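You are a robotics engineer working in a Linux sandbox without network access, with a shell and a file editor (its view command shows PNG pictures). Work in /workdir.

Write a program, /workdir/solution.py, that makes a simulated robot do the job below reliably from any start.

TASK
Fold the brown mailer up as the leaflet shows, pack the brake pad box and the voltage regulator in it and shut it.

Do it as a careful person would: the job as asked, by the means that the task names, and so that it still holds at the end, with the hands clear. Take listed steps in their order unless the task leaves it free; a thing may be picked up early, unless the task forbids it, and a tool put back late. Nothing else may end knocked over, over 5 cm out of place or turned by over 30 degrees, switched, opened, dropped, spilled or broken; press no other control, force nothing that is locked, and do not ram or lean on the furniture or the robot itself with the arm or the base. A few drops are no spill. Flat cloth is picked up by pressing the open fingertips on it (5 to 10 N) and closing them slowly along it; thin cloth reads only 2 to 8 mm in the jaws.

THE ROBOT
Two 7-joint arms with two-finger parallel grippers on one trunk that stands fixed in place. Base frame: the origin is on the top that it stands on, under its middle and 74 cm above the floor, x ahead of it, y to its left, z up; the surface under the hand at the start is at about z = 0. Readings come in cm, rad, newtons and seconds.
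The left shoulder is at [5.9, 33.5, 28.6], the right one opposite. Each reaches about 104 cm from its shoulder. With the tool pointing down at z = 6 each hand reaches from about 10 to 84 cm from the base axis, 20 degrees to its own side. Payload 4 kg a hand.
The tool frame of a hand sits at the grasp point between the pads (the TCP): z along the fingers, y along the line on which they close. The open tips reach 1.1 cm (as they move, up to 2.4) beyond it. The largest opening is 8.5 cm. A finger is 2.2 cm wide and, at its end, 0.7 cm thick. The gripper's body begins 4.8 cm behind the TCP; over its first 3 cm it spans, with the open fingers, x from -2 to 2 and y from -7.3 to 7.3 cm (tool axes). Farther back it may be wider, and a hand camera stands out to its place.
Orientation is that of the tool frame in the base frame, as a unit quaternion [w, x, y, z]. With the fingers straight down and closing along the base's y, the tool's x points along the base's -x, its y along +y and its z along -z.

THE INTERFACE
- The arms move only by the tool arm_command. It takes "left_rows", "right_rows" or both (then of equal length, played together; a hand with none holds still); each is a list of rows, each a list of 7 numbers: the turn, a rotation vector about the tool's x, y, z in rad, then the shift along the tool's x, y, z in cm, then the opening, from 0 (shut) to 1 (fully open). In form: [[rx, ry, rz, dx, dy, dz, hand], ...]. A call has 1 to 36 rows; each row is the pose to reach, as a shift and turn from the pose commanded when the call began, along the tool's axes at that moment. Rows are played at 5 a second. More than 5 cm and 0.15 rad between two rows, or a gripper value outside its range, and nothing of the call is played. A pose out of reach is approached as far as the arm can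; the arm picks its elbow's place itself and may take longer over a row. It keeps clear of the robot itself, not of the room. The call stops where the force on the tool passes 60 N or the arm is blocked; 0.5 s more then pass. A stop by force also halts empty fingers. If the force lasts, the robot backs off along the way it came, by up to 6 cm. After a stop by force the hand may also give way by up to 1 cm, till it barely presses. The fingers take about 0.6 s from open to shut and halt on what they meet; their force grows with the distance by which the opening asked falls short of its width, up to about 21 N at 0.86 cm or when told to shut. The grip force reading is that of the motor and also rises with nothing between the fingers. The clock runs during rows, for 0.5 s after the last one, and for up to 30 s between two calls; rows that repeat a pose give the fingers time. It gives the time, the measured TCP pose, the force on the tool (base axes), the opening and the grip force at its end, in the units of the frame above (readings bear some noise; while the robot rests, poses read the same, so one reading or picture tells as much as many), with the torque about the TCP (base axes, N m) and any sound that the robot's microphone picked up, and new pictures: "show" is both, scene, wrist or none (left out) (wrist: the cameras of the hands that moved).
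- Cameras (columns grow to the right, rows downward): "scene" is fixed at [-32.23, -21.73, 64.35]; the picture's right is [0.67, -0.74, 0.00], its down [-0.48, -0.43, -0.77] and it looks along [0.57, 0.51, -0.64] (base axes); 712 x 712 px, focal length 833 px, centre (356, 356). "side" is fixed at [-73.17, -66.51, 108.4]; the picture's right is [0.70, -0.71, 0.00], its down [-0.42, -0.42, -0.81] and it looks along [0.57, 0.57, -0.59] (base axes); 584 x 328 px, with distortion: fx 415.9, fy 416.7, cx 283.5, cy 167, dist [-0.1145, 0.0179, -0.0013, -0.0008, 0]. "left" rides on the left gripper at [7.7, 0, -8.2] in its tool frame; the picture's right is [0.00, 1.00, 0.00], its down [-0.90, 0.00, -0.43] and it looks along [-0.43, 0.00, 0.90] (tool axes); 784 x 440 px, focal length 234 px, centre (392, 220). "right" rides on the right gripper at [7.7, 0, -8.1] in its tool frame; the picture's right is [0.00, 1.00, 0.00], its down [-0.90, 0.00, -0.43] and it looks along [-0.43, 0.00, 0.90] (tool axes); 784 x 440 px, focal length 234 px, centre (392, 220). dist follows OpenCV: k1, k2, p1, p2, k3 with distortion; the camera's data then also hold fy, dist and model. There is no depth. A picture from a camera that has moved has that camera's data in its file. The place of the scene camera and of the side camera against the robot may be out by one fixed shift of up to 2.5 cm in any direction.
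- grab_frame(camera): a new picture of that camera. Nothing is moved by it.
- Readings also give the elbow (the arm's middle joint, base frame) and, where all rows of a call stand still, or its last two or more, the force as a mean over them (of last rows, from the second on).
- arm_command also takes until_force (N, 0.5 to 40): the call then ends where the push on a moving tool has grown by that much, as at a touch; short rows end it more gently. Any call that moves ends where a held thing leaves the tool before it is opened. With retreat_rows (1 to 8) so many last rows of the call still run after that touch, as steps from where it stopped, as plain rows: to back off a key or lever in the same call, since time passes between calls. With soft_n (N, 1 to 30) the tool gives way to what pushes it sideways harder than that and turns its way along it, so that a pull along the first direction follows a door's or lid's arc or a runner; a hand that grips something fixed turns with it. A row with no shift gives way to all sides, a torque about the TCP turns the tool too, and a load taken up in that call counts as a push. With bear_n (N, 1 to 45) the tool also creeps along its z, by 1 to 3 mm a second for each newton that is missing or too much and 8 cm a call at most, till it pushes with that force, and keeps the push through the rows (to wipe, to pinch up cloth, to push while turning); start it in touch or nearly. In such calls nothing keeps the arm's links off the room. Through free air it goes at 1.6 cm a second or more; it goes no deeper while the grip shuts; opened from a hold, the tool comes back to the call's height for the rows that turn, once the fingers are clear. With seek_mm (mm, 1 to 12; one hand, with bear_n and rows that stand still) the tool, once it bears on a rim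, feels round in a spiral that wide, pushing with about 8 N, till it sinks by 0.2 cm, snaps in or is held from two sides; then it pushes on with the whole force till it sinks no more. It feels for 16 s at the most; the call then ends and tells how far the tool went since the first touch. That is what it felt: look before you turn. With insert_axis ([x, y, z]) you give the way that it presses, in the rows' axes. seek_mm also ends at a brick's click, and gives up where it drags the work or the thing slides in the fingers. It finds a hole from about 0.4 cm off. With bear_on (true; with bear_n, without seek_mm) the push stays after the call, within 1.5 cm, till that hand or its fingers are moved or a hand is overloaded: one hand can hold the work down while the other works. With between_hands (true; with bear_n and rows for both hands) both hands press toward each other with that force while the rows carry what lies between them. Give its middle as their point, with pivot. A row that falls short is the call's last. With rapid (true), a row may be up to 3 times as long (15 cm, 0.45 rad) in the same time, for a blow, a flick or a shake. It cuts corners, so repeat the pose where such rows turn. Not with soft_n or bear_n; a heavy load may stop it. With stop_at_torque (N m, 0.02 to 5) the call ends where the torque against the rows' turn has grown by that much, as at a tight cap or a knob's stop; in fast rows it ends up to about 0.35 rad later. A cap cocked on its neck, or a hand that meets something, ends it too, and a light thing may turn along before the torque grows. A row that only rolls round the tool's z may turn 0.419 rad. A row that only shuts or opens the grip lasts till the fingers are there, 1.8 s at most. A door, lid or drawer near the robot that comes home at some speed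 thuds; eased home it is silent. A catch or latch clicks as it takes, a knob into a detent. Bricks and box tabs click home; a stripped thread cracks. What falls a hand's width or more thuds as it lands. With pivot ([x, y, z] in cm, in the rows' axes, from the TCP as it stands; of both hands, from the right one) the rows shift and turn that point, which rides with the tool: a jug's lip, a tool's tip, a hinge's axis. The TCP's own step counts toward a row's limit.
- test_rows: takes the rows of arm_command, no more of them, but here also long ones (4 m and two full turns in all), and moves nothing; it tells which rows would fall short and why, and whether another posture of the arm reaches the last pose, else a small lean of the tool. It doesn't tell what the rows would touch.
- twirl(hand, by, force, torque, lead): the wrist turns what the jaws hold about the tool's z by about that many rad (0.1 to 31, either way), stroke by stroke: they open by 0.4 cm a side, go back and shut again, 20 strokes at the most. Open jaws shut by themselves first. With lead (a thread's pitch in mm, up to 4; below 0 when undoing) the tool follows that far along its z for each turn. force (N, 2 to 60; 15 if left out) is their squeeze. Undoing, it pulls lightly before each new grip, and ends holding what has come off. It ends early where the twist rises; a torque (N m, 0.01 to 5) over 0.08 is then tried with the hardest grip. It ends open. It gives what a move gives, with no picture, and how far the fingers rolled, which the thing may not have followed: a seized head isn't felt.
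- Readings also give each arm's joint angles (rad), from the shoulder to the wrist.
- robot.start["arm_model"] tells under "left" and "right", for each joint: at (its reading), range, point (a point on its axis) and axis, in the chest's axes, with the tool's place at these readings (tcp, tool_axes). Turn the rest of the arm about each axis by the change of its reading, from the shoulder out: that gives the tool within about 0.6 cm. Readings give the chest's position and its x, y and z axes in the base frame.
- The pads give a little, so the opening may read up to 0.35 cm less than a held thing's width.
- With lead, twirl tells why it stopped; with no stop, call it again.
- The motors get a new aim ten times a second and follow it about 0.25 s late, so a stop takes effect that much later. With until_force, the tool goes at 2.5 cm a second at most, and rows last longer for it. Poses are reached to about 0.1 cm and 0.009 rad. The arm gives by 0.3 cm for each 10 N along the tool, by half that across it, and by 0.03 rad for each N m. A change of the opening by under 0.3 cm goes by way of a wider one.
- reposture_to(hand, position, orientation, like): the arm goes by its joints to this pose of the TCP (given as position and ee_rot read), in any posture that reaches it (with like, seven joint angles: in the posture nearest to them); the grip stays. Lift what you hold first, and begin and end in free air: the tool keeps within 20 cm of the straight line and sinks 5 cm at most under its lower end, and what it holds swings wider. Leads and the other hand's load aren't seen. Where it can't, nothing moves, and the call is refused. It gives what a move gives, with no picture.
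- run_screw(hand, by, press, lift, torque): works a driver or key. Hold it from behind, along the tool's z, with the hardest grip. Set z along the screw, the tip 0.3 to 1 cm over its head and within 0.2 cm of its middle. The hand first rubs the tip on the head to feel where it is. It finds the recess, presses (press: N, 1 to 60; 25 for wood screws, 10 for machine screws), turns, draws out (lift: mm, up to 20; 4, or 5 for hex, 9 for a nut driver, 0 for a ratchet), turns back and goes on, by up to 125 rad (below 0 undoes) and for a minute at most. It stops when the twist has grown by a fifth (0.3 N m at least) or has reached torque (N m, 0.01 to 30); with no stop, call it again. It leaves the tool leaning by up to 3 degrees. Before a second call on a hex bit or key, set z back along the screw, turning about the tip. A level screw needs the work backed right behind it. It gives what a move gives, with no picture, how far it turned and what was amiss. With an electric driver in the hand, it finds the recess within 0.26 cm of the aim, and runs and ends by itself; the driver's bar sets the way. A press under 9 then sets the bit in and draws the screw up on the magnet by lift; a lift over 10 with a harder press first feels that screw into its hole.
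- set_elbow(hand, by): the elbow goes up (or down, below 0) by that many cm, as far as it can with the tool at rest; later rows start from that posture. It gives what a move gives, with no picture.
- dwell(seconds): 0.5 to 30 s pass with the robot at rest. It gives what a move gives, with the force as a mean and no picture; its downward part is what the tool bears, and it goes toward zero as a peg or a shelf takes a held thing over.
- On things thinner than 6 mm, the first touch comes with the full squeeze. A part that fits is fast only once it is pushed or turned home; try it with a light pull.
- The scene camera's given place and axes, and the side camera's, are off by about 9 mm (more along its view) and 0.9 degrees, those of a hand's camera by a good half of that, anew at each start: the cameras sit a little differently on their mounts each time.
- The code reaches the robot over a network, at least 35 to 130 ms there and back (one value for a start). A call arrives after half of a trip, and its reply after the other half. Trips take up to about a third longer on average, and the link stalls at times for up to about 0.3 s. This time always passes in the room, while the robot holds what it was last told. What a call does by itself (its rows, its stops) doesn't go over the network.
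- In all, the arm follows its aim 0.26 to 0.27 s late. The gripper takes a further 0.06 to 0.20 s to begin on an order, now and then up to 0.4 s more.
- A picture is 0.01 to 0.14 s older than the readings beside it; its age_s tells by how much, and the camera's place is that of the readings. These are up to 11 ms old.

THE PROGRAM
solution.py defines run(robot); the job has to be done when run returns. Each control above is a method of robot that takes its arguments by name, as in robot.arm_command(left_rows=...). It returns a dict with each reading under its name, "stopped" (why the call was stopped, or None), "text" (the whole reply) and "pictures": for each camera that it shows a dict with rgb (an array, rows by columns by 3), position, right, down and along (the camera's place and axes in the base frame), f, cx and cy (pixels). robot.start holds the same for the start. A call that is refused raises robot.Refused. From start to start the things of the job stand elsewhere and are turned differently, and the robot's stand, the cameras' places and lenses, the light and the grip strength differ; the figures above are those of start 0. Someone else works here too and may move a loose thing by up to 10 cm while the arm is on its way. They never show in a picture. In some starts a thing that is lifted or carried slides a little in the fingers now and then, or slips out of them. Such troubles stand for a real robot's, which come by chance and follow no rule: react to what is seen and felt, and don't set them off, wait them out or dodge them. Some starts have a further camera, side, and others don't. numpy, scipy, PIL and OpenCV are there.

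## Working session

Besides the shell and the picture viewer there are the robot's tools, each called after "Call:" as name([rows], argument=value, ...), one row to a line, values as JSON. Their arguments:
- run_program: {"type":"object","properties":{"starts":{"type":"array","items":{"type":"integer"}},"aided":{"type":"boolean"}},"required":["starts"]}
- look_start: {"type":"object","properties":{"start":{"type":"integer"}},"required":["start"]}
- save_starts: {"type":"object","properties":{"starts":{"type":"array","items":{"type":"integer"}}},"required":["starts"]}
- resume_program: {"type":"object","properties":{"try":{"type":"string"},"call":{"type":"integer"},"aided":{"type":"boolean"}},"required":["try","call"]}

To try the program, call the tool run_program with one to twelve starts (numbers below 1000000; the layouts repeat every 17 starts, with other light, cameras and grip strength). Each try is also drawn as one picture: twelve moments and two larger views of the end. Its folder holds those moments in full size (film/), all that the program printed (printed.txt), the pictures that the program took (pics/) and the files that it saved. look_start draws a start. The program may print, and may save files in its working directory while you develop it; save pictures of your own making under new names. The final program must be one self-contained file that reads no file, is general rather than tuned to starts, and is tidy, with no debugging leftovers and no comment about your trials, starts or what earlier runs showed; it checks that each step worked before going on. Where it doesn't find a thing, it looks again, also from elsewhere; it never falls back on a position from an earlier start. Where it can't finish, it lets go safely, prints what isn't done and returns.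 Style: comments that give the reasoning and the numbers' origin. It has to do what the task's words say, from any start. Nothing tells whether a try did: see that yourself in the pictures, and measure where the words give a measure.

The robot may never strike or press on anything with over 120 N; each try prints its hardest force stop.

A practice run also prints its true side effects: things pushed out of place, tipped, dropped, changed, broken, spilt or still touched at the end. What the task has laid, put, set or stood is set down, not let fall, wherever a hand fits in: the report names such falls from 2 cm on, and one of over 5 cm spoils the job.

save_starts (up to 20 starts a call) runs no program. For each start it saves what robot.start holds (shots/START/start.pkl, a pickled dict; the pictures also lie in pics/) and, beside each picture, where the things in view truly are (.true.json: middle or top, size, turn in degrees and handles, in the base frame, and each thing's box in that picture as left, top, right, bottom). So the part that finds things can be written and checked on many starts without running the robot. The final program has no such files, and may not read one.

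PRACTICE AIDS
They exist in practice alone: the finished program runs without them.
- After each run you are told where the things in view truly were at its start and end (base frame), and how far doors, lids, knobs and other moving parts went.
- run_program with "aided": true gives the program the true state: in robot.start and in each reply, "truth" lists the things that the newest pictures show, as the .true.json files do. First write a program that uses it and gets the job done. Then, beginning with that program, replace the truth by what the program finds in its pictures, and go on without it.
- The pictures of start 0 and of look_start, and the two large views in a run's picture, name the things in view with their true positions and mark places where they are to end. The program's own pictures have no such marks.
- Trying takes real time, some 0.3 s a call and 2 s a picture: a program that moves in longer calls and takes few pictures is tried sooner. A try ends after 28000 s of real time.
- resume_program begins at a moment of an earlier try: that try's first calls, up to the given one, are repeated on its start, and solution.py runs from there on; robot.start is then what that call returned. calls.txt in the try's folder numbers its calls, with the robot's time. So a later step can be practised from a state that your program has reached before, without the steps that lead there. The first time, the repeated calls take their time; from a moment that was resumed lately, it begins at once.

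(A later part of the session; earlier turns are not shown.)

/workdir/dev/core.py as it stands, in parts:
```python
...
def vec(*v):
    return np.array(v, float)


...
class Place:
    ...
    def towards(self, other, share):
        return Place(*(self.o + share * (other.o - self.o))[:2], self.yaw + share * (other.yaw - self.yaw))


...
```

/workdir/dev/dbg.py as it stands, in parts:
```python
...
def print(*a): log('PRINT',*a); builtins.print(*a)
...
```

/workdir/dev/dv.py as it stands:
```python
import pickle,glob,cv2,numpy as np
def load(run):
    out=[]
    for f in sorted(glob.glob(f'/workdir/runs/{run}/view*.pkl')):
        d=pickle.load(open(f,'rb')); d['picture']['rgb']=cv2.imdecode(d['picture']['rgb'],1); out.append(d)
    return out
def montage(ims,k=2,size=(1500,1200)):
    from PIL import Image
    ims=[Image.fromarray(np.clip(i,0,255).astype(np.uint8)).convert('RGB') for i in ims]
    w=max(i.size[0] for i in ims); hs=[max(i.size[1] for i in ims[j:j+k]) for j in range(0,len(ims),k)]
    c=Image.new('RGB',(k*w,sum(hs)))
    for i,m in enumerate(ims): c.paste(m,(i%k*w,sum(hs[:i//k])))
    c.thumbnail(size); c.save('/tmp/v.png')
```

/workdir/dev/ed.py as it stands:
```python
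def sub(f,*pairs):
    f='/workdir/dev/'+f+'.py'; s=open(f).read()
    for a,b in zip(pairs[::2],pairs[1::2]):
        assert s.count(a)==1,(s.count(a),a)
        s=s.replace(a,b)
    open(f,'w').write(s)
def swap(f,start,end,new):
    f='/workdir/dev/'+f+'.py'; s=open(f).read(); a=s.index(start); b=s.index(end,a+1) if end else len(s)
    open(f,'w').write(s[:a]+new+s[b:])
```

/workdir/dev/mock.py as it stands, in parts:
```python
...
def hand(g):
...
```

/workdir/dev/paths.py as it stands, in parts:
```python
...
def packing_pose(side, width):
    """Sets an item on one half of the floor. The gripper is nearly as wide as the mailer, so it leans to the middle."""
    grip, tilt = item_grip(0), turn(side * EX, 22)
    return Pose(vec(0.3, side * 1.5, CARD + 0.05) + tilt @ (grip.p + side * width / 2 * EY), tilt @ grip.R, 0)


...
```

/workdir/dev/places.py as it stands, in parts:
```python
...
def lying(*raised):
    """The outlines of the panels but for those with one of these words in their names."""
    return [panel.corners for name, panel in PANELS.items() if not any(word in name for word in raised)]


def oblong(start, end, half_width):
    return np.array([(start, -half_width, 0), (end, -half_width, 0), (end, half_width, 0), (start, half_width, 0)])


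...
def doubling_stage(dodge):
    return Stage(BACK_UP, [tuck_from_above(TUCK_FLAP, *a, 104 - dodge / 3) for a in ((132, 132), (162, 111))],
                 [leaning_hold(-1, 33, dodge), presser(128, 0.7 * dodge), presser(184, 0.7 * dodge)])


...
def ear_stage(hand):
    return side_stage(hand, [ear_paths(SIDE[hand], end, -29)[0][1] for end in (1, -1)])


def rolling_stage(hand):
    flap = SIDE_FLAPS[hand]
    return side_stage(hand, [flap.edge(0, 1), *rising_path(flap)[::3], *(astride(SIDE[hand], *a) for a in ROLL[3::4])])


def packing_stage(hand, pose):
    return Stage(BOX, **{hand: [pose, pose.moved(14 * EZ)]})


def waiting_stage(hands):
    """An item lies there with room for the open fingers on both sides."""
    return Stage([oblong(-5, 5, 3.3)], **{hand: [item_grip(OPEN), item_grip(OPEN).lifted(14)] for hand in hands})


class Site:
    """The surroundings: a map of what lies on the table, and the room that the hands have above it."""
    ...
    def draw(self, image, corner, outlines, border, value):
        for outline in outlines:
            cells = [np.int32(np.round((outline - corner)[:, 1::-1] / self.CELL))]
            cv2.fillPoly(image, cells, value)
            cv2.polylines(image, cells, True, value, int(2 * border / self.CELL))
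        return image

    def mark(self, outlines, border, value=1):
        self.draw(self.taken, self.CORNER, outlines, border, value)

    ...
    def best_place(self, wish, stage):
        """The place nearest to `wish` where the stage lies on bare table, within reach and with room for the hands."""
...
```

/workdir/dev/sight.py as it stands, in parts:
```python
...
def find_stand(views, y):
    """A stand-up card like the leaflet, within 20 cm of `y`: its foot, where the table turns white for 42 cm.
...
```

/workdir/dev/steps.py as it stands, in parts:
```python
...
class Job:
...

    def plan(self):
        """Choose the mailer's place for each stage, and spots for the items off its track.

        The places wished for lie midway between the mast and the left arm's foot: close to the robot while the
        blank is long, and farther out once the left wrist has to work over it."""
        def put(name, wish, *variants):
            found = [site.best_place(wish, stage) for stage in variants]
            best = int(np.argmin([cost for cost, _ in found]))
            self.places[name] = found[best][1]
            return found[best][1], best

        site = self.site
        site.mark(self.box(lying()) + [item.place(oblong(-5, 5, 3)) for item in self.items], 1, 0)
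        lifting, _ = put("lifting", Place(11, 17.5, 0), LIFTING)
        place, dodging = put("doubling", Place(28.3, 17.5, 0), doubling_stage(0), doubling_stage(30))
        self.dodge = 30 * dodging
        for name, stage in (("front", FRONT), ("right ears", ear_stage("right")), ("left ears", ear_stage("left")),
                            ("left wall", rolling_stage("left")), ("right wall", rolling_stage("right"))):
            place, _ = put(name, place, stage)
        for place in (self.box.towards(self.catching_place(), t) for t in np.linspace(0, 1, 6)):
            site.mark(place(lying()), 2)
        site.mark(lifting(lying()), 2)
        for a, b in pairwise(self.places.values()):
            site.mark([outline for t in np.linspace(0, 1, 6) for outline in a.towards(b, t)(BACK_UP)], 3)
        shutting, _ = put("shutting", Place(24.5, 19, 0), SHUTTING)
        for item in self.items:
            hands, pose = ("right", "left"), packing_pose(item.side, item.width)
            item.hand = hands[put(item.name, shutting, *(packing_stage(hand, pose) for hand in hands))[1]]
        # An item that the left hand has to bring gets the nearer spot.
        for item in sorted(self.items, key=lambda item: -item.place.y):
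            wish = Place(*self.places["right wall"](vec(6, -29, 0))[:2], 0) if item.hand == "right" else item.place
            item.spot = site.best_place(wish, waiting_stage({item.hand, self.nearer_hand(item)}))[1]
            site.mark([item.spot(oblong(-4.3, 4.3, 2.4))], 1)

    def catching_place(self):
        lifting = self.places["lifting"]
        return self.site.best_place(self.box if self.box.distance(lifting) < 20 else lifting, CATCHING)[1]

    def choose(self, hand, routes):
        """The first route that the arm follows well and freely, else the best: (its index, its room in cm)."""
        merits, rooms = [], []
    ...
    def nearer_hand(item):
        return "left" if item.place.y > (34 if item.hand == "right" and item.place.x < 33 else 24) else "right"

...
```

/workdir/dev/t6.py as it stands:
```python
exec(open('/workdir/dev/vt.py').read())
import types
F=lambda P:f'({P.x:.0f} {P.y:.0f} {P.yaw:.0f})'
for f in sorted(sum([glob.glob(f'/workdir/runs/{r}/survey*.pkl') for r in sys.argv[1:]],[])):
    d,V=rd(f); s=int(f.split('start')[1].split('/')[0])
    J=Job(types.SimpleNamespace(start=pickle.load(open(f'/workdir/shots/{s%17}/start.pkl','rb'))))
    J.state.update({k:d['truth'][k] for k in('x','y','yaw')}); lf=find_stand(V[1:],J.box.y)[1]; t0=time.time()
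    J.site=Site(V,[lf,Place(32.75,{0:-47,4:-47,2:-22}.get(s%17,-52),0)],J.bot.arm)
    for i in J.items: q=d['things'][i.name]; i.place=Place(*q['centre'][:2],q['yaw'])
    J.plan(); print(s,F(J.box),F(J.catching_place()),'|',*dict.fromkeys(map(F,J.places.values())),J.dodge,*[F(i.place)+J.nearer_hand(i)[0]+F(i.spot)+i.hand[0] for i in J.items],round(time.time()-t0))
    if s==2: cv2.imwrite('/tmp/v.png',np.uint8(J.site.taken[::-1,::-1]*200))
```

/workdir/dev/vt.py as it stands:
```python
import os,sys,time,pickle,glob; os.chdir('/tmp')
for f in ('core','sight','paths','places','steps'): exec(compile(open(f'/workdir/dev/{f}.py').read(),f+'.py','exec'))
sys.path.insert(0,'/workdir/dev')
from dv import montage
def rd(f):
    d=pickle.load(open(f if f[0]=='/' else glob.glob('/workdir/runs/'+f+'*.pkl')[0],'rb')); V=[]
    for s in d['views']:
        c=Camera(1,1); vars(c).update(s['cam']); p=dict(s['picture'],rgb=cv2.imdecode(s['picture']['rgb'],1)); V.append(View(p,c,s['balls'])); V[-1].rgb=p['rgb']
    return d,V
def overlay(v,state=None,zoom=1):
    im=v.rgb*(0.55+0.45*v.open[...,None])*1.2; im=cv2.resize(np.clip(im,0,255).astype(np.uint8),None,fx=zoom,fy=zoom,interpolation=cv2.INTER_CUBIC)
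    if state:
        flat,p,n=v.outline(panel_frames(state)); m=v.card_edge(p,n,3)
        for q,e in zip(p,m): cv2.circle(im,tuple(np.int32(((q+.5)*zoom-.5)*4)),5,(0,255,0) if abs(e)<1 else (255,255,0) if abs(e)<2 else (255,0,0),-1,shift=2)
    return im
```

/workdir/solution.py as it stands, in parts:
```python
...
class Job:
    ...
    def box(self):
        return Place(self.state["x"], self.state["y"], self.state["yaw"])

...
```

```bash
cd /workdir/dev; cat > /tmp/e.py <<'EOF'
from ed import *
swap('steps','    def plan(self):','    def catching_place','''    def plan(self):
        """Choose the mailer's place for each stage, and the hand that packs each item.

        The places wished for lie midway between the mast and the left arm's foot: close to the robot while the
        blank is long, and farther out once the left wrist has to work over it."""
        def put(name, wish, *variants):
            found = [self.site.best_place(wish, stage) for stage in variants]
            best = int(np.argmin([cost for cost, _ in found]))
            self.places[name] = found[best][1]
            return found[best][1], best

        self.site.mark(self.box(lying()) + [item.place(oblong(-5, 5, 3)) for item in self.items], 1, 0)
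        self.places = {}
        put("lifting", Place(11, 17.5, 0), LIFTING)
        place, dodging = put("doubling", Place(28.3, 17.5, 0), doubling_stage(0), doubling_stage(30))
        self.dodge = 30 * dodging
        for name, stage in (("front", FRONT), ("right ears", ear_stage("right")), ("left ears", ear_stage("left")),
                            ("left wall", rolling_stage("left")), ("right wall", rolling_stage("right"))):
            place, _ = put(name, place, stage)
        track = list(self.places.values())
        shutting, _ = put("shutting", Place(24.5, 19, 0), SHUTTING)
        for item in self.items:
            hands, pose = ("right", "left"), packing_pose(item.side, item.width)
            item.hand = hands[put(item.name, shutting, *(packing_stage(hand, pose) for hand in hands))[1]]
        self.plan_spots(track)

    def plan_spots(self, track):
        """Choose spots for the items where the mailer does not pass while its flaps lie spread out."""
        site, shares = self.site, np.linspace(0, 1, 6)
        fixed, catching = site.taken.copy(), self.catching_place()
        for place in [self.box.towards(catching, t) for t in shares] + track[:1]:
            site.mark(place(lying()), 2)
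        for a, b in pairwise(track):
            site.mark([outline for t in shares for outline in a.towards(b, t)(BACK_UP)], 3)
        # An item that the left hand has to bring gets the nearer spot.
        for item in sorted(self.items, key=lambda item: -item.place.y):
            wish = Place(*track[-1](vec(6, -29, 0))[:2], 0) if item.hand == "right" else item.place
            item.spot = site.best_place(wish, waiting_stage({item.hand, self.nearer_hand(item)}))[1]
            for image in (site.taken, fixed):
                site.draw(image, site.CORNER, [item.spot(oblong(-4.3, 4.3, 2.4))], 1, 1)
        site.taken = fixed

''')
EOF
PYTHONPATH=. python3 /tmp/e.py; ls ../runs | tail -30; timeout 560 python3 t6.py '050*'
```

```text
045_start7
045_start9
046_start0
046_start1
046_start11
046_start5
046_start6
046_start8
047_start8
048_start8
049_start8
050_start10
050_start12
050_start13
050_start14
050_start15
050_start16
050_start17
050_start18
050_start2
050_start25
050_start28
050_start3
051_start13
052_start13
052_start15
052_start17
052_start18
052_start25
052_start28
10 (12 16 17) (9 16 17) | (11 18 0) (28 18 0) (28 16 5) (29 16 5) (24 19 0) 0 (30 -3 85)r(38 -21 0)r (25 42 49)l(38 -13 0)r 7
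12 (12 17 -23) (12 17 -23) | (11 18 0) (28 18 0) (24 19 0) 0 (29 -4 29)r(34 -20 0)r (34 36 81)l(34 -12 0)r 6
13 (9 18 10) (9 18 10) | (11 18 0) (28 18 0) (24 19 0) 0 (34 -3 -90)r(34 -20 0)r (27 36 -18)l(34 -12 0)r 7
14 (6 16 -8) (6 16 -8) | (11 18 0) (28 18 0) (24 19 0) 0 (30 0 14)r(34 -20 0)r (21 41 147)l(34 -12 0)r 6
15 (10 16 8) (8 17 8) | (11 18 0) (28 18 0) (24 19 0) 0 (24 -5 -17)r(34 -20 0)r (21 40 -83)l(34 -12 0)r 6
16 (8 16 14) (8 16 14) | (11 18 0) (28 18 0) (24 19 0) 0 (27 -2 12)r(34 -20 0)r (22 37 -36)l(34 -12 0)r 6
17 (8 16 15) (8 16 15) | (11 18 0) (28 18 0) (24 19 0) 0 (32 4 8)r(34 -20 0)r (26 47 -15)l(34 -12 0)r 6
18 (14 13 11) (11 14 11) | (11 18 0) (28 18 0) (24 19 0) 0 (29 -4 -26)r(34 -20 0)r (32 39 150)l(34 -12 0)r 6
2 (16 54 5) (20 36 60) | (20 36 60) (31 34 0) (33 34 10) (32 34 -10) (32 34 0) (20 29 0) (28 33 0) 30 (30 29 98)r(50 8 0)r (29 73 155)l(29 76 155)l 6
25 (10 17 26) (10 17 26) | (11 18 0) (28 18 0) (24 19 0) 0 (32 -1 85)r(34 -20 0)r (31 38 -52)l(34 -12 0)r 6
28 (14 16 25) (12 16 25) | (11 18 0) (28 18 0) (24 19 0) 0 (34 -12 97)r(34 -20 0)r (26 38 170)l(34 -12 0)r 6
3 (14 16 -19) (14 16 -19) | (11 18 0) (28 18 0) (24 19 0) 0 (20 -4 72)r(34 -20 0)r (41 39 47)l(34 -12 0)r 6
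```

```bash
cd /workdir/dev; cat > t11.py <<'EOF'
exec(open('/workdir/dev/vt.py').read())
import types
F=lambda P:f'({P.x:.0f} {P.y:.0f} {P.yaw:.0f})'
ims=[]
for f in sorted(sum([glob.glob(f'/workdir/runs/{r}/survey*.pkl') for r in sys.argv[1:]],[])):
    d,V=rd(f); s=int(f.split('start')[1].split('/')[0])
    J=Job(types.SimpleNamespace(start=pickle.load(open(f'/workdir/shots/{s%17}/start.pkl','rb'))))
    J.state.update({k:d['truth'][k] for k in('x','y','yaw')}); lf=find_stand(V[1:],J.box.y)[1]; t0=time.time()
    J.site=Site(V,[lf,Place(32.75,{0:-47,4:-47,2:-22}.get(s%17,-52),0)],J.bot.arm)
    for i in J.items: q=d['things'][i.name]; i.place=Place(*q['centre'][:2],q['yaw'])
    bp=J.site.best_place; keep=[]
    def f2(*a): keep.append(J.site.taken.copy()); return bp(*a)
    J.site.best_place=f2
    J.plan(); print(s,F(J.box),F(J.catching_place()),'|',*dict.fromkeys(map(F,J.places.values())),J.dodge,*[F(i.place)+J.nearer_hand(i)[0]+F(i.spot)+i.hand[0] for i in J.items],round(time.time()-t0))
    ims.append(np.uint8(np.dstack([J.site.taken,keep[-2],keep[0]])[::-1,::-1]*200))
cv2.imwrite('/tmp/v.png',np.vstack(ims))
EOF
python3 t11.py 050_start2 050_start10
```

```text
10 (12 16 17) (9 16 17) | (11 18 0) (28 18 0) (28 16 5) (29 16 5) (24 19 0) 0 (30 -3 85)r(38 -21 0)r (25 42 49)l(38 -13 0)r 6
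2 (16 54 5) (20 36 60) | (20 36 60) (31 34 0) (33 34 10) (32 34 -10) (32 34 0) (20 29 0) (28 33 0) 30 (30 29 98)r(50 8 0)r (29 73 155)l(29 76 155)l 6
```

View /tmp/v.png

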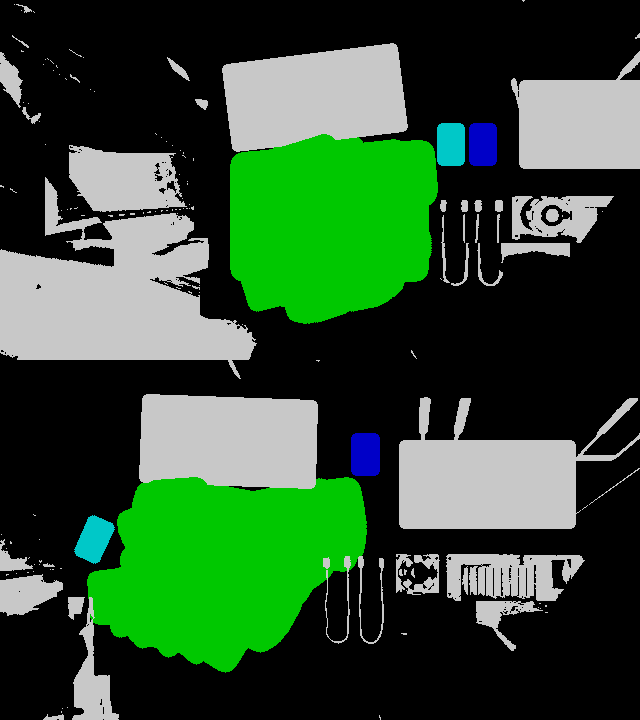

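```bash
cd /workdir/dev; ./B; python3 -m pyflakes ../solution.py 2>/dev/null | head
```

```text
(no output)
```

Call:
run_program(starts=[28,2,0,4], aided=true)

```text
start 28: the program ran to its end; ended at 1058 s after 406 calls; force stops 0; side effects: none; picture: runs/053_start28/film.png
truly, at the start (base frame, cm): brown mailer middle [14.3, 16.2, 0.2], turned -65.0 degrees; brake pad box middle [34.1, -12.3, 0.9], turned 97.0 degrees; brown mailer inside top [14.7, 16.4, 0.3], turned -65.0 degrees; voltage regulator middle [26.4, 38.2, 0.9], turned 170.0 degrees; mailer leaflet middle [51.4, 20.3, 13.3], turned -84.0 degrees; brown mailer right lid wing middle [33.4, 14.0, 0.2], turned to 0.0 degrees (shut 90.0, open 0.0); brown mailer right back ear middle [26.2, 9.9, 0.2], turned to 0.0 degrees (shut 90.0, open 0.0); brown mailer right inner wall middle [22.2, -0.9, 0.2], turned to -0.0 degrees (shut 90.0, open 0.0); brown mailer right wall top middle [20.8, 2.1, 0.2], turned to -0.0 degrees (shut 90.0, open 0.0); brown mailer right outer wall middle [19.3, 5.3, 0.2], turned to -0.0 degrees (shut 90.0, open 0.0); brown mailer lid middle [29.3, 23.1, 0.2], turned to -0.0 degrees (shut 90.0, open 0.0); red plug middle [23.2, -11.4, 0.7], turned -90.0 degrees; brown mailer back wall middle [21.9, 19.7, 0.2], turned to -0.0 degrees (shut 90.0, open 0.0); brown mailer tuck flap middle [36.3, 26.3, 0.2], turned to -0.0 degrees (shut 90.0, open 0.0); red plug middle [23.2, -16.6, 0.7], turned -90.0 degrees; brown mailer right front ear middle [11.4, 3.0, 0.2], turned to -0.0 degrees (shut 90.0, open 0.0)
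truly, at the end (base frame, cm): brown mailer middle [24.8, 18.7, 0.2], turned -90.0 degrees; brown mailer inside top [25.2, 18.7, 0.3], turned -90.0 degrees; voltage regulator middle [25.0, 15.4, 1.2], turned -179.0 degrees; red plug middle [23.2, -11.4, 0.7], turned -90.0 degrees; red plug middle [23.2, -16.6, 0.7], turned -90.0 degrees; blue plug middle [23.2, -19.9, 0.7], turned -90.0 degrees; brown mailer right wall top middle [24.8, 10.2, 6.5], turned to 88.8 degrees (shut 90.0, open 0.0); brown mailer left wall top middle [24.8, 27.3, 6.4], turned to 94.3 degrees (shut 90.0, open 0.0); blue plug middle [23.2, -25.1, 0.7], turned -90.0 degrees; brown mailer right back ear middle [27.6, 10.2, 3.1], turned to 89.5 degrees (shut 90.0, open 0.0); brown mailer right outer wall middle [24.8, 9.9, 3.3], turned to 89.6 degrees (shut 90.0, open 0.0); brown mailer left back ear middle [27.6, 27.2, 3.1], turned to 89.5 degrees (shut 90.0, open 0.0); brown mailer right inner wall middle [24.8, 10.6, 3.4], turned to 90.5 degrees (shut 90.0, open 0.0); brown mailer left outer wall middle [24.8, 27.6, 3.3], turned to 89.6 degrees (shut 90.0, open 0.0); brown mailer right lid wing middle [24.9, 11.5, 4.0], turned to 101.2 degrees (shut 90.0, open 0.0); brown mailer left lid wing middle [24.9, 26.3, 3.9], turned to 94.2 degrees (shut 90.0, open 0.0)
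truly, parts that move: brown mailer right lid wing turns from 90 (shut) to 0 (open) degrees: 0 at the start, -0.1 to 172 on the way, 101.2 at the end; brown mailer right back ear turns from 90 (shut) to 0 (open) degrees: 0 at the start, -61.7 to 172 on the way, 89.5 at the end; brown mailer right inner wall turns from 90 (shut) to 0 (open) degrees: -0 at the start, -0 to 107.2 on the way, 90.5 at the end; brown mailer right wall top turns from 90 (shut) to 0 (open) degrees: -0 at the start, -0 to 94.9 on the way, 88.8 at the end; brown mailer right outer wall turns from 90 (shut) to 0 (open) degrees: -0 at the start, -0 to 90.7 on the way, 89.6 at the end; brown mailer lid turns from 90 (shut) to 0 (open) degrees: -0 at the start, -47 to 91.5 on the way, 91.4 at the end; brown mailer back wall turns from 90 (shut) to 0 (open) degrees: -0 at the start, -0.1 to 159.1 on the way, 91.2 at the end; brown mailer tuck flap turns from 90 (shut) to 0 (open) degrees: -0 at the start, -29 to 111.8 on the way, 88.1 at the end
The mailer is folded, packed and shut.

start 2: the program ran to its end; ended at 1128 s after 424 calls; force stops 0; side effects: none; picture: runs/053_start2/film.png
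truly, at the start (base frame, cm): brown mailer middle [16.2, 53.8, 0.2], turned -85.0 degrees; brake pad box middle [30.5, 28.6, 0.9], turned 98.0 degrees; brown mailer inside top [16.6, 53.8, 0.3], turned -85.0 degrees; voltage regulator middle [29.0, 73.3, 0.9], turned 155.0 degrees; blue plug middle [23.2, 4.9, 0.7], turned -90.0 degrees; blue plug middle [23.2, 10.1, 0.7], turned -90.0 degrees; wiring chart middle [42.4, -22.0, 13.3], turned -90.0 degrees; red plug middle [23.2, 13.4, 0.7], turned -90.0 degrees; brown mailer left inner wall middle [14.6, 72.6, 0.2], turned to -0.0 degrees (shut 90.0, open 0.0); brown mailer left wall top middle [14.9, 69.2, 0.2], turned to -0.0 degrees (shut 90.0, open 0.0); red plug middle [23.2, 18.6, 0.7], turned -90.0 degrees; brown mailer left front ear middle [7.2, 63.8, 0.2], turned to -0.0 degrees (shut 90.0, open 0.0); brown mailer left outer wall middle [15.2, 65.7, 0.2], turned to -0.0 degrees (shut 90.0, open 0.0); blue lead middle [11.5, 7.5, 0.3]; brown mailer left back ear middle [23.4, 65.2, 0.2], turned to 0.0 degrees (shut 90.0, open 0.0); red lead middle [11.4, 16.0, 0.3]
truly, at the end (base frame, cm): brown mailer middle [14.6, 37.6, 0.2], turned -28.0 degrees; brake pad box middle [50.2, 9.5, 0.9], turned -180.0 degrees; brown mailer inside top [14.8, 37.9, 0.3], turned -28.0 degrees; voltage regulator middle [28.1, 76.0, 0.9], turned 155.0 degrees; wiring chart middle [44.5, -20.9, 13.3], turned -95.0 degrees; brown mailer right lid wing middle [31.2, 47.3, 0.2], turned to 0.7 degrees (shut 90.0, open 0.0); mailer leaflet middle [54.5, 42.9, 13.3], turned -88.0 degrees; brown mailer right back ear middle [27.9, 39.6, 0.2], turned to 0.1 degrees (shut 90.0, open 0.0); brown mailer lid middle [22.4, 52.0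, 0.2], turned to -0.0 degrees (shut 90.0, open 0.0); brown mailer tuck flap middle [26.1, 58.9, 0.2], turned to 0.2 degrees (shut 90.0, open 0.0); brown mailer back wall middle [18.5, 44.9, 0.2], turned to 0.0 degrees (shut 90.0, open 0.0); blue plug middle [23.2, 4.9, 0.7], turned -90.0 degrees; brown mailer right outer wall middle [25.1, 31.9, 0.2], turned to 0.0 degrees (shut 90.0, open 0.0); brown mailer right wall top middle [28.2, 30.2, 0.2], turned to 0.0 degrees (shut 90.0, open 0.0); brown mailer right inner wall middle [31.2, 28.6, 0.2], turned to -0.0 degrees (shut 90.0, open 0.0); blue plug middle [23.2, 10.1, 0.7], turned -90.0 degrees
truly, parts that move: brown mailer left inner wall turns from 90 (shut) to 0 (open) degrees: -0 at the start, -0 to -0 on the way, -0 at the end; brown mailer left wall top turns from 90 (shut) to 0 (open) degrees: -0 at the start, -0 to -0 on the way, -0 at the end; brown mailer left front ear turns from 90 (shut) to 0 (open) degrees: -0 at the start, -0 to -0 on the way, -0 at the end; brown mailer left outer wall turns from 90 (shut) to 0 (open) degrees: -0 at the start, -0 to 0.1 on the way, 0 at the end; brown mailer left back ear turns from 90 (shut) to 0 (open) degrees: 0 at the start, 0 to 0.3 on the way, 0.3 at the end; brown mailer right lid wing turns from 90 (shut) to 0 (open) degrees: 0 at the start, 0 to 0.7 on the way, 0.7 at the end; brown mailer lid turns from 90 (shut) to 0 (open) degrees: -0 at the start, -0 to -0 on the way, -0 at the end; brown mailer right back ear turns from 90 (shut) to 0 (open) degrees: 0 at the start, 0 to 0.1 on the way, 0.1 at the end
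Trying to set the brake pad box aside: the right arm does not reach its pose
Trying to set the brake pad box aside: the brake pad box could not be gripped
Trying to fold up the back wall: the blank does not come clear of the leaflet
Trying to fold up the back wall: the blank does not come clear of the leaflet
Trying to fold up the back wall: the blank does not come clear of the leaflet
Trying to fold up the back wall: the blank does not come clear of the leaflet
Not done: fold up the back wall; fold up the front wall; fold in the right front ear; fold in the right back ear; fold in the left front ear; fold in the left back ear; roll over the left side wall; roll over the right side wall; pack the brake pad box; pack the voltage regulator; shut the lid

start 0: the program ran to its end; ended at 1096 s after 393 calls; force stops 0; side effects: none; picture: runs/053_start0/film.png
truly, at the start (base frame, cm): brown mailer middle [7.5, 16.0, 0.2], turned -75.0 degrees; brake pad box middle [31.9, 4.4, 0.9], turned 8.0 degrees; brown mailer inside top [7.9, 16.1, 0.3], turned -75.0 degrees; voltage regulator middle [26.4, 46.7, 0.9], turned -15.0 degrees; mailer leaflet middle [49.9, 19.5, 13.3], turned -88.0 degrees; brown mailer right lid wing middle [26.0, 10.5, 0.2], turned to 0.0 degrees (shut 90.0, open 0.0); brown mailer tuck flap middle [30.9, 22.2, 0.2], turned to -0.0 degrees (shut 90.0, open 0.0); red plug middle [23.2, -6.4, 0.7], turned -90.0 degrees; brown mailer right back ear middle [18.1, 7.7, 0.2], turned to 0.0 degrees (shut 90.0, open 0.0); brown mailer lid middle [23.4, 20.2, 0.2], turned to -0.0 degrees (shut 90.0, open 0.0); red plug middle [23.2, -11.6, 0.7], turned -90.0 degrees; brown mailer back wall middle [15.6, 18.1, 0.2], turned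 to -0.0 degrees (shut 90.0, open 0.0); blue plug middle [23.2, -14.9, 0.7], turned -90.0 degrees; brown mailer right wall top middle [11.5, 1.0, 0.2], turned to -0.0 degrees (shut 90.0, open 0.0); brown mailer right inner wall middle [12.3, -2.2, 0.2], turned to -0.0 degrees (shut 90.0, open 0.0); brown mailer right outer wall middle [10.6, 4.4, 0.2], turned to -0.0 degrees (shut 90.0, open 0.0)
truly, at the end (base frame, cm): brown mailer middle [24.2, 19.0, 0.2], turned -90.0 degrees; brake pad box middle [24.4, 22.9, 1.2], turned -180.0 degrees; brown mailer inside top [24.6, 19.0, 0.3], turned -90.0 degrees; voltage regulator middle [25.4, 15.5, 1.2], turned 1.0 degrees; red plug middle [23.2, -11.6, 0.7], turned -90.0 degrees; red plug middle [23.2, -6.4, 0.7], turned -89.0 degrees; blue plug middle [23.2, -14.9, 0.7], turned -90.0 degrees; blue plug middle [23.2, -20.1, 0.7], turned -90.0 degrees; brown mailer right wall top middle [24.2, 10.5, 6.5], turned to 88.5 degrees (shut 90.0, open 0.0); brown mailer left wall top middle [24.1, 27.5, 6.4], turned to 93.8 degrees (shut 90.0, open 0.0); brown mailer right back ear middle [27.0, 10.5, 3.1], turned to 89.5 degrees (shut 90.0, open 0.0); brown mailer left back ear middle [26.9, 27.5, 3.1], turned to 89.5 degrees (shut 90.0, open 0.0); brown mailer right outer wall middle [24.2, 10.2, 3.3], turned to 89.6 degrees (shut 90.0, open 0.0); brown mailer left outer wall middle [24.1, 27.9, 3.3], turned to 89.6 degrees (shut 90.0, open 0.0); brown mailer right inner wall middle [24.2, 10.9, 3.4], turned to 90.8 degrees (shut 90.0, open 0.0); brown mailer right lid wing middle [24.3, 11.5, 3.9], turned to 94.3 degrees (shut 90.0, open 0.0)
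truly, parts that move: brown mailer right lid wing turns from 90 (shut) to 0 (open) degrees: 0 at the start, -0.3 to 172 on the way, 94.3 at the end; brown mailer tuck flap turns from 90 (shut) to 0 (open) degrees: -0 at the start, -28.6 to 110.2 on the way, 88 at the end; brown mailer right back ear turns from 90 (shut) to 0 (open) degrees: 0 at the start, -61.9 to 171.7 on the way, 89.5 at the end; brown mailer lid turns from 90 (shut) to 0 (open) degrees: -0 at the start, -46.6 to 91.5 on the way, 91.4 at the end; brown mailer back wall turns from 90 (shut) to 0 (open) degrees: -0 at the start, -0.1 to 159 on the way, 91.2 at the end; brown mailer right wall top turns from 90 (shut) to 0 (open) degrees: -0 at the start, -0 to 94.2 on the way, 88.5 at the end; brown mailer right inner wall turns from 90 (shut) to 0 (open) degrees: -0 at the start, -0 to 106.9 on the way, 90.8 at the end; brown mailer right outer wall turns from 90 (shut) to 0 (open) degrees: -0 at the start, -0 to 90.5 on the way, 89.6 at the end
The mailer is folded, packed and shut.

start 4: the program ran to its end; ended at 1165 s after 424 calls; force stops 0; side effects: none; picture: runs/053_start4/film.png
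truly, at the start (base frame, cm): brown mailer middle [9.7, 16.7, 0.2], turned -92.0 degrees; brake pad box middle [33.2, -3.6, 0.9], turned -15.0 degrees; brown mailer inside top [10.1, 16.7, 0.3], turned -92.0 degrees; voltage regulator middle [19.3, 44.9, 0.9], turned 132.0 degrees; mailer leaflet middle [51.4, 15.0, 13.3], turned -85.0 degrees; brown mailer tuck flap middle [33.9, 16.0, 0.2], turned to -0.0 degrees (shut 90.0, open 0.0); brown mailer right lid wing middle [25.8, 6.2, 0.2], turned to 0.0 degrees (shut 90.0, open 0.0); brown mailer lid middle [26.1, 16.2, 0.2], turned to -0.0 degrees (shut 90.0, open 0.0); red plug middle [23.2, -6.4, 0.7], turned -90.0 degrees; brown mailer right back ear middle [17.5, 5.7, 0.2], turned to 0.0 degrees (shut 90.0, open 0.0); brown mailer back wall middle [18.0, 16.4, 0.2], turned to -0.0 degrees (shut 90.0, open 0.0); red plug middle [23.2, -11.6, 0.7], turned -90.0 degrees; brown mailer left lid wing middle [26.4, 26.2, 0.2], turned to 0.0 degrees (shut 90.0, open 0.0); blue plug middle [23.2, -14.9, 0.7], turned -90.0 degrees; brown mailer right outer wall middle [9.3, 4.7, 0.2], turned to -0.0 degrees (shut 90.0, open 0.0); brown mailer right wall top middle [9.2, 1.2, 0.2], turned to -0.0 degrees (shut 90.0, open 0.0)
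truly, at the end (base frame, cm): brown mailer middle [24.3, 18.8, 0.2], turned -91.0 degrees; brake pad box middle [24.4, 22.8, 1.2], turned 180.0 degrees; brown mailer inside top [24.7, 18.8, 0.3], turned -91.0 degrees; voltage regulator middle [25.4, 15.5, 1.2], turned -1.0 degrees; red plug middle [23.2, -11.6, 0.7], turned -90.0 degrees; red plug middle [23.2, -6.4, 0.7], turned -90.0 degrees; blue plug middle [23.2, -14.9, 0.7], turned -90.0 degrees; blue plug middle [23.2, -20.1, 0.7], turned -90.0 degrees; brown mailer right wall top middle [24.2, 10.3, 6.5], turned to 89.3 degrees (shut 90.0, open 0.0); brown mailer left wall top middle [24.4, 27.4, 6.4], turned to 94.1 degrees (shut 90.0, open 0.0); brown mailer right back ear middle [27.0, 10.3, 3.1], turned to 89.5 degrees (shut 90.0, open 0.0); brown mailer left back ear middle [27.3, 27.3, 3.1], turned to 89.5 degrees (shut 90.0, open 0.0); brown mailer right outer wall middle [24.2, 10.0, 3.3], turned to 89.6 degrees (shut 90.0, open 0.0); brown mailer left outer wall middle [24.4, 27.7, 3.3], turned to 89.6 degrees (shut 90.0, open 0.0); brown mailer right inner wall middle [24.2, 10.7, 3.4], turned to 90.0 degrees (shut 90.0, open 0.0); brown mailer right lid wing middle [24.3, 11.6, 4.0], turned to 101.3 degrees (shut 90.0, open 0.0)
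truly, parts that move: brown mailer tuck flap turns from 90 (shut) to 0 (open) degrees: -0 at the start, -28.8 to 112.2 on the way, 88.1 at the end; brown mailer right lid wing turns from 90 (shut) to 0 (open) degrees: 0 at the start, 0 to 172 on the way, 101.3 at the end; brown mailer lid turns from 90 (shut) to 0 (open) degrees: -0 at the start, -46.8 to 91.5 on the way, 91.4 at the end; brown mailer right back ear turns from 90 (shut) to 0 (open) degrees: 0 at the start, -61 to 172 on the way, 89.5 at the end; brown mailer back wall turns from 90 (shut) to 0 (open) degrees: -0 at the start, -0.1 to 159 on the way, 91.2 at the end; brown mailer left lid wing turns from 90 (shut) to 0 (open) degrees: 0 at the start, -0.3 to 172 on the way, 101.4 at the end; brown mailer right outer wall turns from 90 (shut) to 0 (open) degrees: -0 at the start, -0 to 90.5 on the way, 89.6 at the end; brown mailer right wall top turns from 90 (shut) to 0 (open) degrees: -0 at the start, -0 to 95.6 on the way, 89.3 at the end
The mailer is folded, packed and shut.
```

```bash
cd /workdir/dev; ./L; grep -h SURVEY ../runs/053_*/log.txt; grep -h ROOM ../runs/053_*/log.txt
```

```text
== 053_start0
 steps 0 21 31 56 122 157 167 179 201 213 240 276 312 331 | worst looks [(0.3, '219'), (0.3, '89'), (0.36, '100')] [(0.55, '100'), (0.72, '247'), (0.72, '256')]
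 175 double_over:1569 R [30.6 5.1 3 ] w0.03 the right forearm leant on something, up to 5 N | rBe=68
PRINT The mailer is folded, packed and shut.
== 053_start2
 steps 0 21 176 188 | worst looks [(2.95, '339'), (3.12, '350'), (3.23, '361')] [(0.84, '316'), (0.85, '321'), (0.85, '339')]
 44 travel:339 R [35.3 13 23.9] err[-1.93 -21.74 14.75] rot0.20 w0.00 right hand out of reach, approached as far as the arm can: row 7 (row 7: joint 6, 7 at its end (1 is at the shoulder); short by 3.1 cm and 0.017 rad)
PRINT Trying to set the brake pad box aside: the right arm does not reach its pose
 79 drag:1339 L [41.1 27.3 4.2] F[-1 1 9] w0.00 | brake [41.3 27.4 0.9] 100.0 maile [53.8 42.9 13.3] -89.0
 91 drag:1339 L [43.1 23.4 4.2] F[-2 -0 8] w0.00 | brake [43. 23.9 0.9] 97.0 maile [54.5 42.9 13.3] -88.0
PRINT Trying to set the brake pad box aside: the brake pad box could not be gripped
PRINT Trying to fold up the back wall: the blank does not come clear of the leaflet
PRINT Trying to fold up the back wall: the blank does not come clear of the leaflet
PRINT Trying to fold up the back wall: the blank does not come clear of the leaflet
PRINT Trying to fold up the back wall: the blank does not come clear of the leaflet
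PRINT Not done: fold up the back wall; fold up the front wall; fold in the right front ear; fold in the right back ear; fold in the left front ear; fold in the left back ear; roll over the left side wall; roll over the right side 
== 053_start28
 steps 0 21 35 47 135 170 180 192 215 227 252 290 326 345 | worst looks [(0.2, '406'), (0.25, '298'), (0.26, '135')] [(0.7, '113'), (0.79, '175'), (0.79, '378')]
 348 travel:339 R [36 4 19.2] w5.54 | maile [51.8 18.8 13.3] -83.0
PRINT The mailer is folded, packed and shut.
== 053_start4
 steps 0 21 31 43 117 152 162 174 197 208 234 270 343 362 | worst looks [(0.23, '123'), (0.25, '84'), (0.31, '95')] [(0.61, '95'), (0.77, '157'), (0.8, '242')]
PRINT The mailer is folded, packed and shut.
  SURVEY 0.92 (7.5 15.8 15) [0.0, -0.24, 0.1] stands (40.6 20.0 2) (33.2 -48.2 0) places (11.0 17.5 0) (28.3 17.5 0) (24.5 19.0 0) 0 (31.5 4.2 188)>(34.3 -19.5 0)r (25.6 45.9 345)>(34.3 -11.5 0)r
  SURVEY 0.84 (16.3 53.7 5) [0.08, -0.08, 0.15] stands (43.8 42.3 -1) (33.2 -21.0 0) places (20.0 37.5 65) (31.3 33.5 0) (33.3 33.5 10) (32.3 34.5 -10) (32.3 34.5 0) (22.5 30.0 -10) (25.5 36.0 -10) 30 (30.1 31.0 279)>(50.3 9.5 0)r (29.5 72.9 155)>(28.5 75.9 155)l
  SURVEY 0.97 (14.4 16.2 25) [0.09, 0.05, -0.1] stands (42.1 20.6 6) (33.2 -51.6 0) places (11.0 17.5 0) (28.3 17.5 0) (24.5 19.0 0) 0 (33.6 -9.5 279)>(34.3 -21.5 0)r (27.0 37.9 171)>(34.3 -11.5 0)r
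  SURVEY 0.95 (9.5 16.6 -2) [-0.15, -0.1, 0.19] stands (41.9 14.6 5) (33.0 -47.2 0) places (11.0 17.5 0) (28.3 17.5 0) (24.5 19.0 0) 0 (33.1 -3.6 345)>(34.3 -19.5 0)r (19.1 43.5 131)>(34.3 -11.5 0)r
ROOM right views_from:1049 -2.38
ROOM left pick:1197 0.1
ROOM left approach:1307 0.05
ROOM right views_from:1049 0.08
ROOM left views_from:1049 0.01
ROOM right draw_out:1225 -14.53
ROOM right pick:1197 -4.29
ROOM left approach:1307 0.09
ROOM right views_from:1049 -2.49
ROOM left approach:1307 0.05
ROOM right views_from:1049 -2.5
ROOM left approach:1307 0.05
ROOM left approach:1307 0.08
ROOM right pick:1197 0.07
ROOM right pick:1197 0.0
```

```bash
cd /workdir/dev; ./L s2 0:330 | cut -c1-190 | head -150
```

```text
== 053_start2
STEP 0 look at the table 0.0 0
 1 park:313 L [33.8 47.6 23.9] err[-0.25 -0.39 -0.12] w8.50 | box 16.2 53.8 5
ROOM right views_from:1049 0.08
ROOM left views_from:1049 0.01
 SURVEY 0.84 (16.3 53.7 5) [0.08, -0.08, 0.15] stands (43.8 42.3 -1) (33.2 -21.0 0) places (20.0 37.5 65) (31.3 33.5 0) (33.3 33.5 10) (32.3 34.5 -10) (32.3 34.5 0) (22.5 30.0 -10) (25.5 36.
STEP 21 set the brake pad box aside 49.5 130
 24 ITEM 30.5 28.2 278 ERR [-0.35 0.05] 0.0
 28 ITEM 30.4 28.4 278 ERR [-0.21 0.16] 0.0
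 29 pick:1208 R [30.4 27.8 9.7] w6.60
 30 pick:1209 R [30.4 27.9 3 ] w6.60 | brake [37.2 35. 0.9] 103.0
 31 pick:1212 R [30.4 27.9 2.9] w0.00
 32 let_go:1351 R [30.6 27 5.9] w7.28
 37 ITEM 36.9 33.6 282 ERR [-1.28 0.6 ] -1.0
 41 ITEM 37.2 34.8 283 ERR [-0.25 0.01] 0.0
ROOM right draw_out:1225 -14.53
 44 travel:339 R [35.3 13 23.9] err[-1.93 -21.74 14.75] rot0.20 w0.00 right hand out of reach, approached as far as the arm can: row 7 (row 7: joint 6, 7 at its end (1 is at the shoulder); s
PRINT Trying to set the brake pad box aside: the right arm does not reach its pose
 57 LOOK q[0.86] 16.3 53.8 5 ERR 0.06 -0.04 0.12
 58 set_aside:1251 R [30.1 -35 26 ] err[0.38 -0.13 -0.16] w8.50
 61 ITEM 37.1 35.0 283 ERR [0.02 0.07] 0.0
 65 bear:1319 L [36.9 35.1 4.3] err[-0.26 0.09 -0.32] w0.00
 66 bear:1321 L [37.2 35 4.2] err[0.03 -0.04 -0.31] F[-1 0 8] w0.00
 67 drag:1339 L [39.2 31.2 4.2] F[-1 4 10] w0.00 | brake [39.2 31.3 0.9] 103.0
 68 lift:296 L [39.2 31 5.9] err[-0.04 -0.16 -0.26] w0.00
 73 ITEM 39.1 31.3 282 ERR [0.08 0.12] 0.0
 77 bear:1319 L [39 31.2 4.6] w0.00
 78 bear:1321 L [39 31.2 4.2] err[-0.05 -0.09 -0.31] F[-1 -0 8] w0.00
 79 drag:1339 L [41.1 27.3 4.2] F[-1 1 9] w0.00 | brake [41.3 27.4 0.9] 100.0 maile [53.8 42.9 13.3] -89.0
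 80 lift:296 L [41.2 27.2 5.9] err[0.04 -0.09 -0.31] w0.00
 85 ITEM 41.1 27.4 283 ERR [0.02 0.17] 3.0
 89 bear:1319 L [41 27.3 4.7] w0.00
 90 bear:1321 L [41 27.4 4.2] err[-0.13 0 -0.31] F[-1 0 7] w0.00
 91 drag:1339 L [43.1 23.4 4.2] F[-2 -0 8] w0.00 | brake [43. 23.9 0.9] 97.0 maile [54.5 42.9 13.3] -88.0
 92 lift:296 L [43.3 23.4 5.8] err[0.19 0.01 -0.41] w0.00
 97 ITEM 42.9 23.9 279 ERR [-0.01 0.07] 2.0
 101 bear:1319 L [42.9 24 4.8] err[-0.01 0.08 0.23] w0.00
 102 bear:1321 L [42.9 23.9 4.2] err[0.01 0.07 -0.31] F[-1 0 7] w0.00
 103 drag:1339 L [44.9 20 4.2] err[-0.13 0.18 -0 ] F[-4 3 9] w0.00 | brake [43.2 22.3 0.9] 99.0
 104 lift:296 L [45.1 19.9 5.8] err[0.24 -0.14 -0.4 ] w0.00
 109 ITEM 43.1 22.4 279 ERR [0.08 0.08] 0.0
 113 ITEM 43.0 22.4 279 ERR [0.1 0.2] 0.0
 117 bear:1319 L [42.9 22.3 4.5] w0.00
 118 bear:1321 L [42.9 22.4 4.2] err[-0.07 0.01 -0.31] F[-1 0 8] w0.00
 119 drag:1339 L [45.1 18.6 4.2] F[-2 4 9] w0.00 | brake [43.6 20.3 0.9] 104.0
 120 lift:296 L [45.1 18.4 5.9] err[0.01 -0.13 -0.25] w0.00
PRINT Trying to set the brake pad box aside: the brake pad box could not be gripped
 134 LOOK q[0.87] 16.3 53.7 5 ERR 0.08 -0.05 0.13
 137 ITEM 43.6 20.1 285 ERR [-0.11 0.05] 1.0
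ROOM right pick:1197 -4.29
 141 ITEM 43.6 20.0 285 ERR [-0.23 0.08] 1.0
 145 bear:1319 R [43.5 19.9 4.3] err[-0.11 -0.03 -0.28] w0.02
 146 bear:1321 R [43.5 20 4.2] err[-0.05 0.07 -0.32] F[-2 -3 7] w0.02
 147 drag:1339 R [46.2 16.4 4.2] err[0.15 0.2 -0 ] F[-0 -0 10] w0.02 | brake [45.6 16.9 0.9] 120.0
 148 lift:296 R [46 16.1 5.4] err[-0.17 -0.26 -0.77] w0.02
 153 ITEM 45.6 16.5 300 ERR [-0.24 0.09] 0.0
 157 ITEM 45.6 16.5 301 ERR [-0.24 0.1 ] 1.0
 161 bear:1319 R [45.4 16.7 4.7] err[-0.19 0.17 0.07] w0.00
 162 bear:1321 R [45.6 16.6 4.2] err[0.01 0.08 -0.3 ] F[-2 -2 7] w0.00
 163 drag:1339 R [48.3 12.9 4.2] F[-0 0 8] w0.00 | brake [48.2 13.1 0.9] 120.0
 164 lift:296 R [48.1 12.8 5.4] err[-0.19 -0.11 -0.74] w0.00
 169 ITEM 48.1 12.9 299 ERR [-0.03 0.11] -1.0
 170 pick:1208 R [48 12.9 9.8] w6.58
 171 pick:1209 R [48.2 12.9 2.8] w6.58
 172 pick:1212 R [48.2 12.8 2.9] w4.78
 173 set_down:1232 R [50.2 9.6 4.1] w4.78 | brake [50.1 9.5 2.1] -180.0
 174 set_down:1233 R [50.3 9.5 2.9] err[0.02 0.03 0.99] w4.78 touch | brake [50.2 9.5 0.9] -180.0
 175 let_go:1351 R [50.2 9.6 5.8] w6.84
STEP 176 set the voltage regulator aside 627.9 898
 177 set_aside:1251 R [30.5 -35 26.2] err[0.47 -0.04 0.18] w6.84
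 180 ITEM 29.5 73.0 335 ERR [-0.58 0.06] 0.0
 181 pick:1208 L [29.4 73 9.7] w6.19
 182 pick:1209 L [29.4 73.2 2.6] err[-0.06 0.25 -0.21] w6.19
 183 pick:1212 L [29.4 73.2 2.7] w4.40
 184 set_down:1232 L [28.5 75.9 3.9] w4.40 | volta [28.1 76.1 2.1] 155.0
 185 set_down:1233 L [28.5 75.8 2.7] err[-0.04 -0.06 0.8 ] w4.40 touch | volta [28.1 76. 0.9] 155.0
 186 let_go:1351 L [28.5 75.8 5.7] w6.38
STEP 188 fold up the back wall 658.8 936
 194 LOOK q[0.89] 16.2 53.7 5 ERR 0.05 -0.10 0.12
 196 bear:1319 L [35.4 55.3 1.6] err[-0.07 -0.13 0.14] w8.50 touch
 197 bear:1321 L [35.4 55.3 1.6] err[-0.09 -0.12 0.17] F[-2 -2 12] w8.50
 198 drag:1339 L [28.2 56.4 1.5] err[0.33 0.22 0.4 ] F[5 2 10] w8.50 | box 12.3 50.4 22
 199 drag:1339 L [27.2 55.9 1.6] err[3.06 1.3 0.52] rot0.17 w8.50 STOP in row 4 (left hand): the held thing left the tool; the commanded pose is now the | box 11.3 49.7 23
 200 drag:1339 L [24.5 54.9 1.5] err[0.39 0.27 0.41] F[5 2 11] w8.50 | box 9.6 47.7 27
 201 lift:296 L [24.1 54.5 2 ] err[-0.4 -0.38 -1.52] w8.50 STOP in row 2 (left hand): the held thing left the tool; the commanded pose is now the | box 9.4 47.6 27
 202 lift:296 L [24.4 54.8 3.4] w8.50
 208 LOOK q[0.04, 0.89] 9.5 47.6 28 ERR 0.07 -0.05 6.85
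 214 LOOK q[0.89] 9.5 47.6 28 ERR 0.05 -0.02 6.82
 216 bear:1319 L [26.4 56.3 1.8] err[-0.2 -0.23 0.26] w8.50
 217 bear:1321 L [26.5 56.3 1.6] err[-0.09 -0.18 0.16] F[-4 -4 13] w8.50
 218 drag:1339 L [24.6 55.1 1.5] err[0.46 0.49 0.38] F[3 2 12] w8.50 | box 9.1 46.1 32
 219 lift:296 L [24.2 54.8 2.2] err[-0.36 -0.33 -1.27] w8.50 STOP in row 2 (left hand): the held thing left the tool; the commanded pose is now the | box 8.9 45.9 32
 220 lift:296 L [24.6 55 3.6] w8.50
 226 LOOK q[0.9] 9.0 45.9 32 ERR 0.11 -0.04 8.51
 228 bear:1319 L [25.3 56.3 1.6] w8.50 touch
 229 bear:1321 L [25.3 56.3 1.6] err[-0.01 0.09 0.18] F[-2 -2 12] w8.50
 230 drag:1339 L [24.4 54.9 1.5] err[0.35 0.31 0.41] F[5 2 12] w8.50 | box 8.9 45.4 34
 231 lift:296 L [24.1 54.6 2 ] err[-0.37 -0.38 -1.54] w8.50 STOP in row 2 (left hand): the held thing left the tool; the commanded pose is now the | box 8.7 45.2 34
 232 lift:296 L [24.4 54.9 3.5] w8.50
 238 LOOK q[0.86] 8.8 45.2 34 ERR 0.11 -0.01 9.10
 240 bear:1319 L [24.7 56 1.6] w8.50 touch
 241 bear:1321 L [24.7 56 1.6] err[-0.13 0.04 0.17] F[-1 -1 12] w8.50
 242 drag:1339 L [24.5 54.8 1.5] err[0.36 0.17 0.37] F[5 1 12] w8.50 | box 9.1 44.9 35
 243 lift:296 L [24.2 54.5 2 ] err[-0.22 -0.3 -1.51] w8.50 STOP in row 2 (left hand): the held thing left the tool; the commanded pose is now the | box 8.8 44.7 35
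 244 lift:296 L [24.4 54.7 3.6] w8.50
PRINT Trying to fold up the back wall: the blank does not come clear of the leaflet
 257 LOOK q[0.86] 8.9 44.7 35 B=0 L=0 T=0 ERR 0.09 0.02 9.50
 262 LOOK q[0.87] 8.9 44.7 35 ERR 0.11 -0.02 9.54
 264 bear:1319 L [24.6 55.8 1.6] F[2 1 2] w8.50
 265 bear:1321 L [24.6 55.8 1.6] F[-1 -1 12] w8.50
 266 drag:1339 L [24.1 55 1.5] err[0.26 0.07 0.38] F[3 -0 12] w8.50 | box 9.1 44.3 37
 267 lift:296 L [23.8 54.8 2.1] err[-0.3 -0.13 -1.37] w8.50 STOP in row 2 (left hand): the held thing left the tool; the commanded pose is now the | box 9.0 44.2 37
 268 lift:296 L [24 55.1 3.5] w8.50
 274 LOOK q[0.89] 9.0 44.2 37 ERR 0.04 0.00 10.11
 276 bear:1319 L [24.6 55.7 1.6] err[0.17 -0.21 0.13] w8.50 touch
 277 bear:1321 L [24.6 55.7 1.6] err[0.17 -0.2 0.18] F[-2 -2 12] w8.50
 278 drag:1339 L [24.1 55 1.5] err[0.26 0.12 0.39] F[3 -1 9] w8.50 | box 9.2 44.0 38
 279 lift:296 L [23.8 54.9 2 ] err[-0.27 -0.04 -1.49] w8.50 STOP in row 2 (left hand): the held thing left the tool; the commanded pose is now the | box 9.1 44.0 38
 280 lift:296 L [24 55 3.6] w8.50
 286 LOOK q[0.88] 9.2 44.0 39 ERR 0.05 -0.03 10.37
 288 bear:1319 L [24.3 55.9 1.6] F[-0 -0 3] w8.50
 289 bear:1321 L [24.3 55.9 1.6] F[-2 -1 12] w8.50
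 290 drag:1339 L [23.6 54.8 1.5] err[0.24 0.18 0.4 ] F[4 2 10] w8.50 | box 9.0 43.6 39
 291 lift:296 L [23.4 54.6 2 ] err[-0.21 -0.13 -1.5 ] w8.50 STOP in row 2 (left hand): the held thing left the tool; the commanded pose is now the | box 8.9 43.5 40
 292 lift:296 L [23.6 54.8 3.4] w8.50
 298 LOOK q[0.87] 9.0 43.5 40 ERR 0.06 -0.03 10.29
 300 bear:1319 L [23.6 55.9 1.6] F[0 -1 4] w8.50
 301 bear:1321 L [23.6 55.9 1.6] err[-0.16 0.06 0.16] F[-1 -1 12] w8.50
 302 drag:1339 L [20.8 56 1.5] err[0.33 0.17 0.4 ] F[4 -0 11] w8.50 | box 8.9 42.2 49
 303 lift:296 L [20.5 55.9 2 ] err[-0.28 -0.19 -1.5 ] w8.50 STOP in row 2 (left hand): the held thing left the tool; the commanded pose is now the | box 8.8 42.1 49
 304 lift:296 L [20.8 56.1 3.5] w8.50
PRINT Trying to fold up the back wall: the blank does not come clear of the leaflet
 316 LOOK q[0.84] 8.9 42.1 49 B=1 L=-2 T=3 ERR 0.07 0.00 10.29
 321 LOOK q[0.85] 8.9 42.1 49 ERR 0.08 -0.02 10.34
 323 bear:1319 L [21.6 56.8 1.6] F[-1 -1 3] w8.50
 324 bear:1321 L [21.6 56.8 1.6] F[-1 -1 12] w8.50
 325 drag:1339 L [24.3 54.4 1.5] err[-0.02 0.3 0.4 ] F[-1 4 12] w8.50 | box 12.2 38.6 56
 326 lift:296 L [24.2 54.1 2.3] err[-0.11 -0.31 -1.16] w8.50 STOP in row 2 (left hand): the held thing left the tool; the commanded pose is now the | box 12.2 38.5 56
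 327 lift:296 L [24.2 54.5 3.5] w8.50
```

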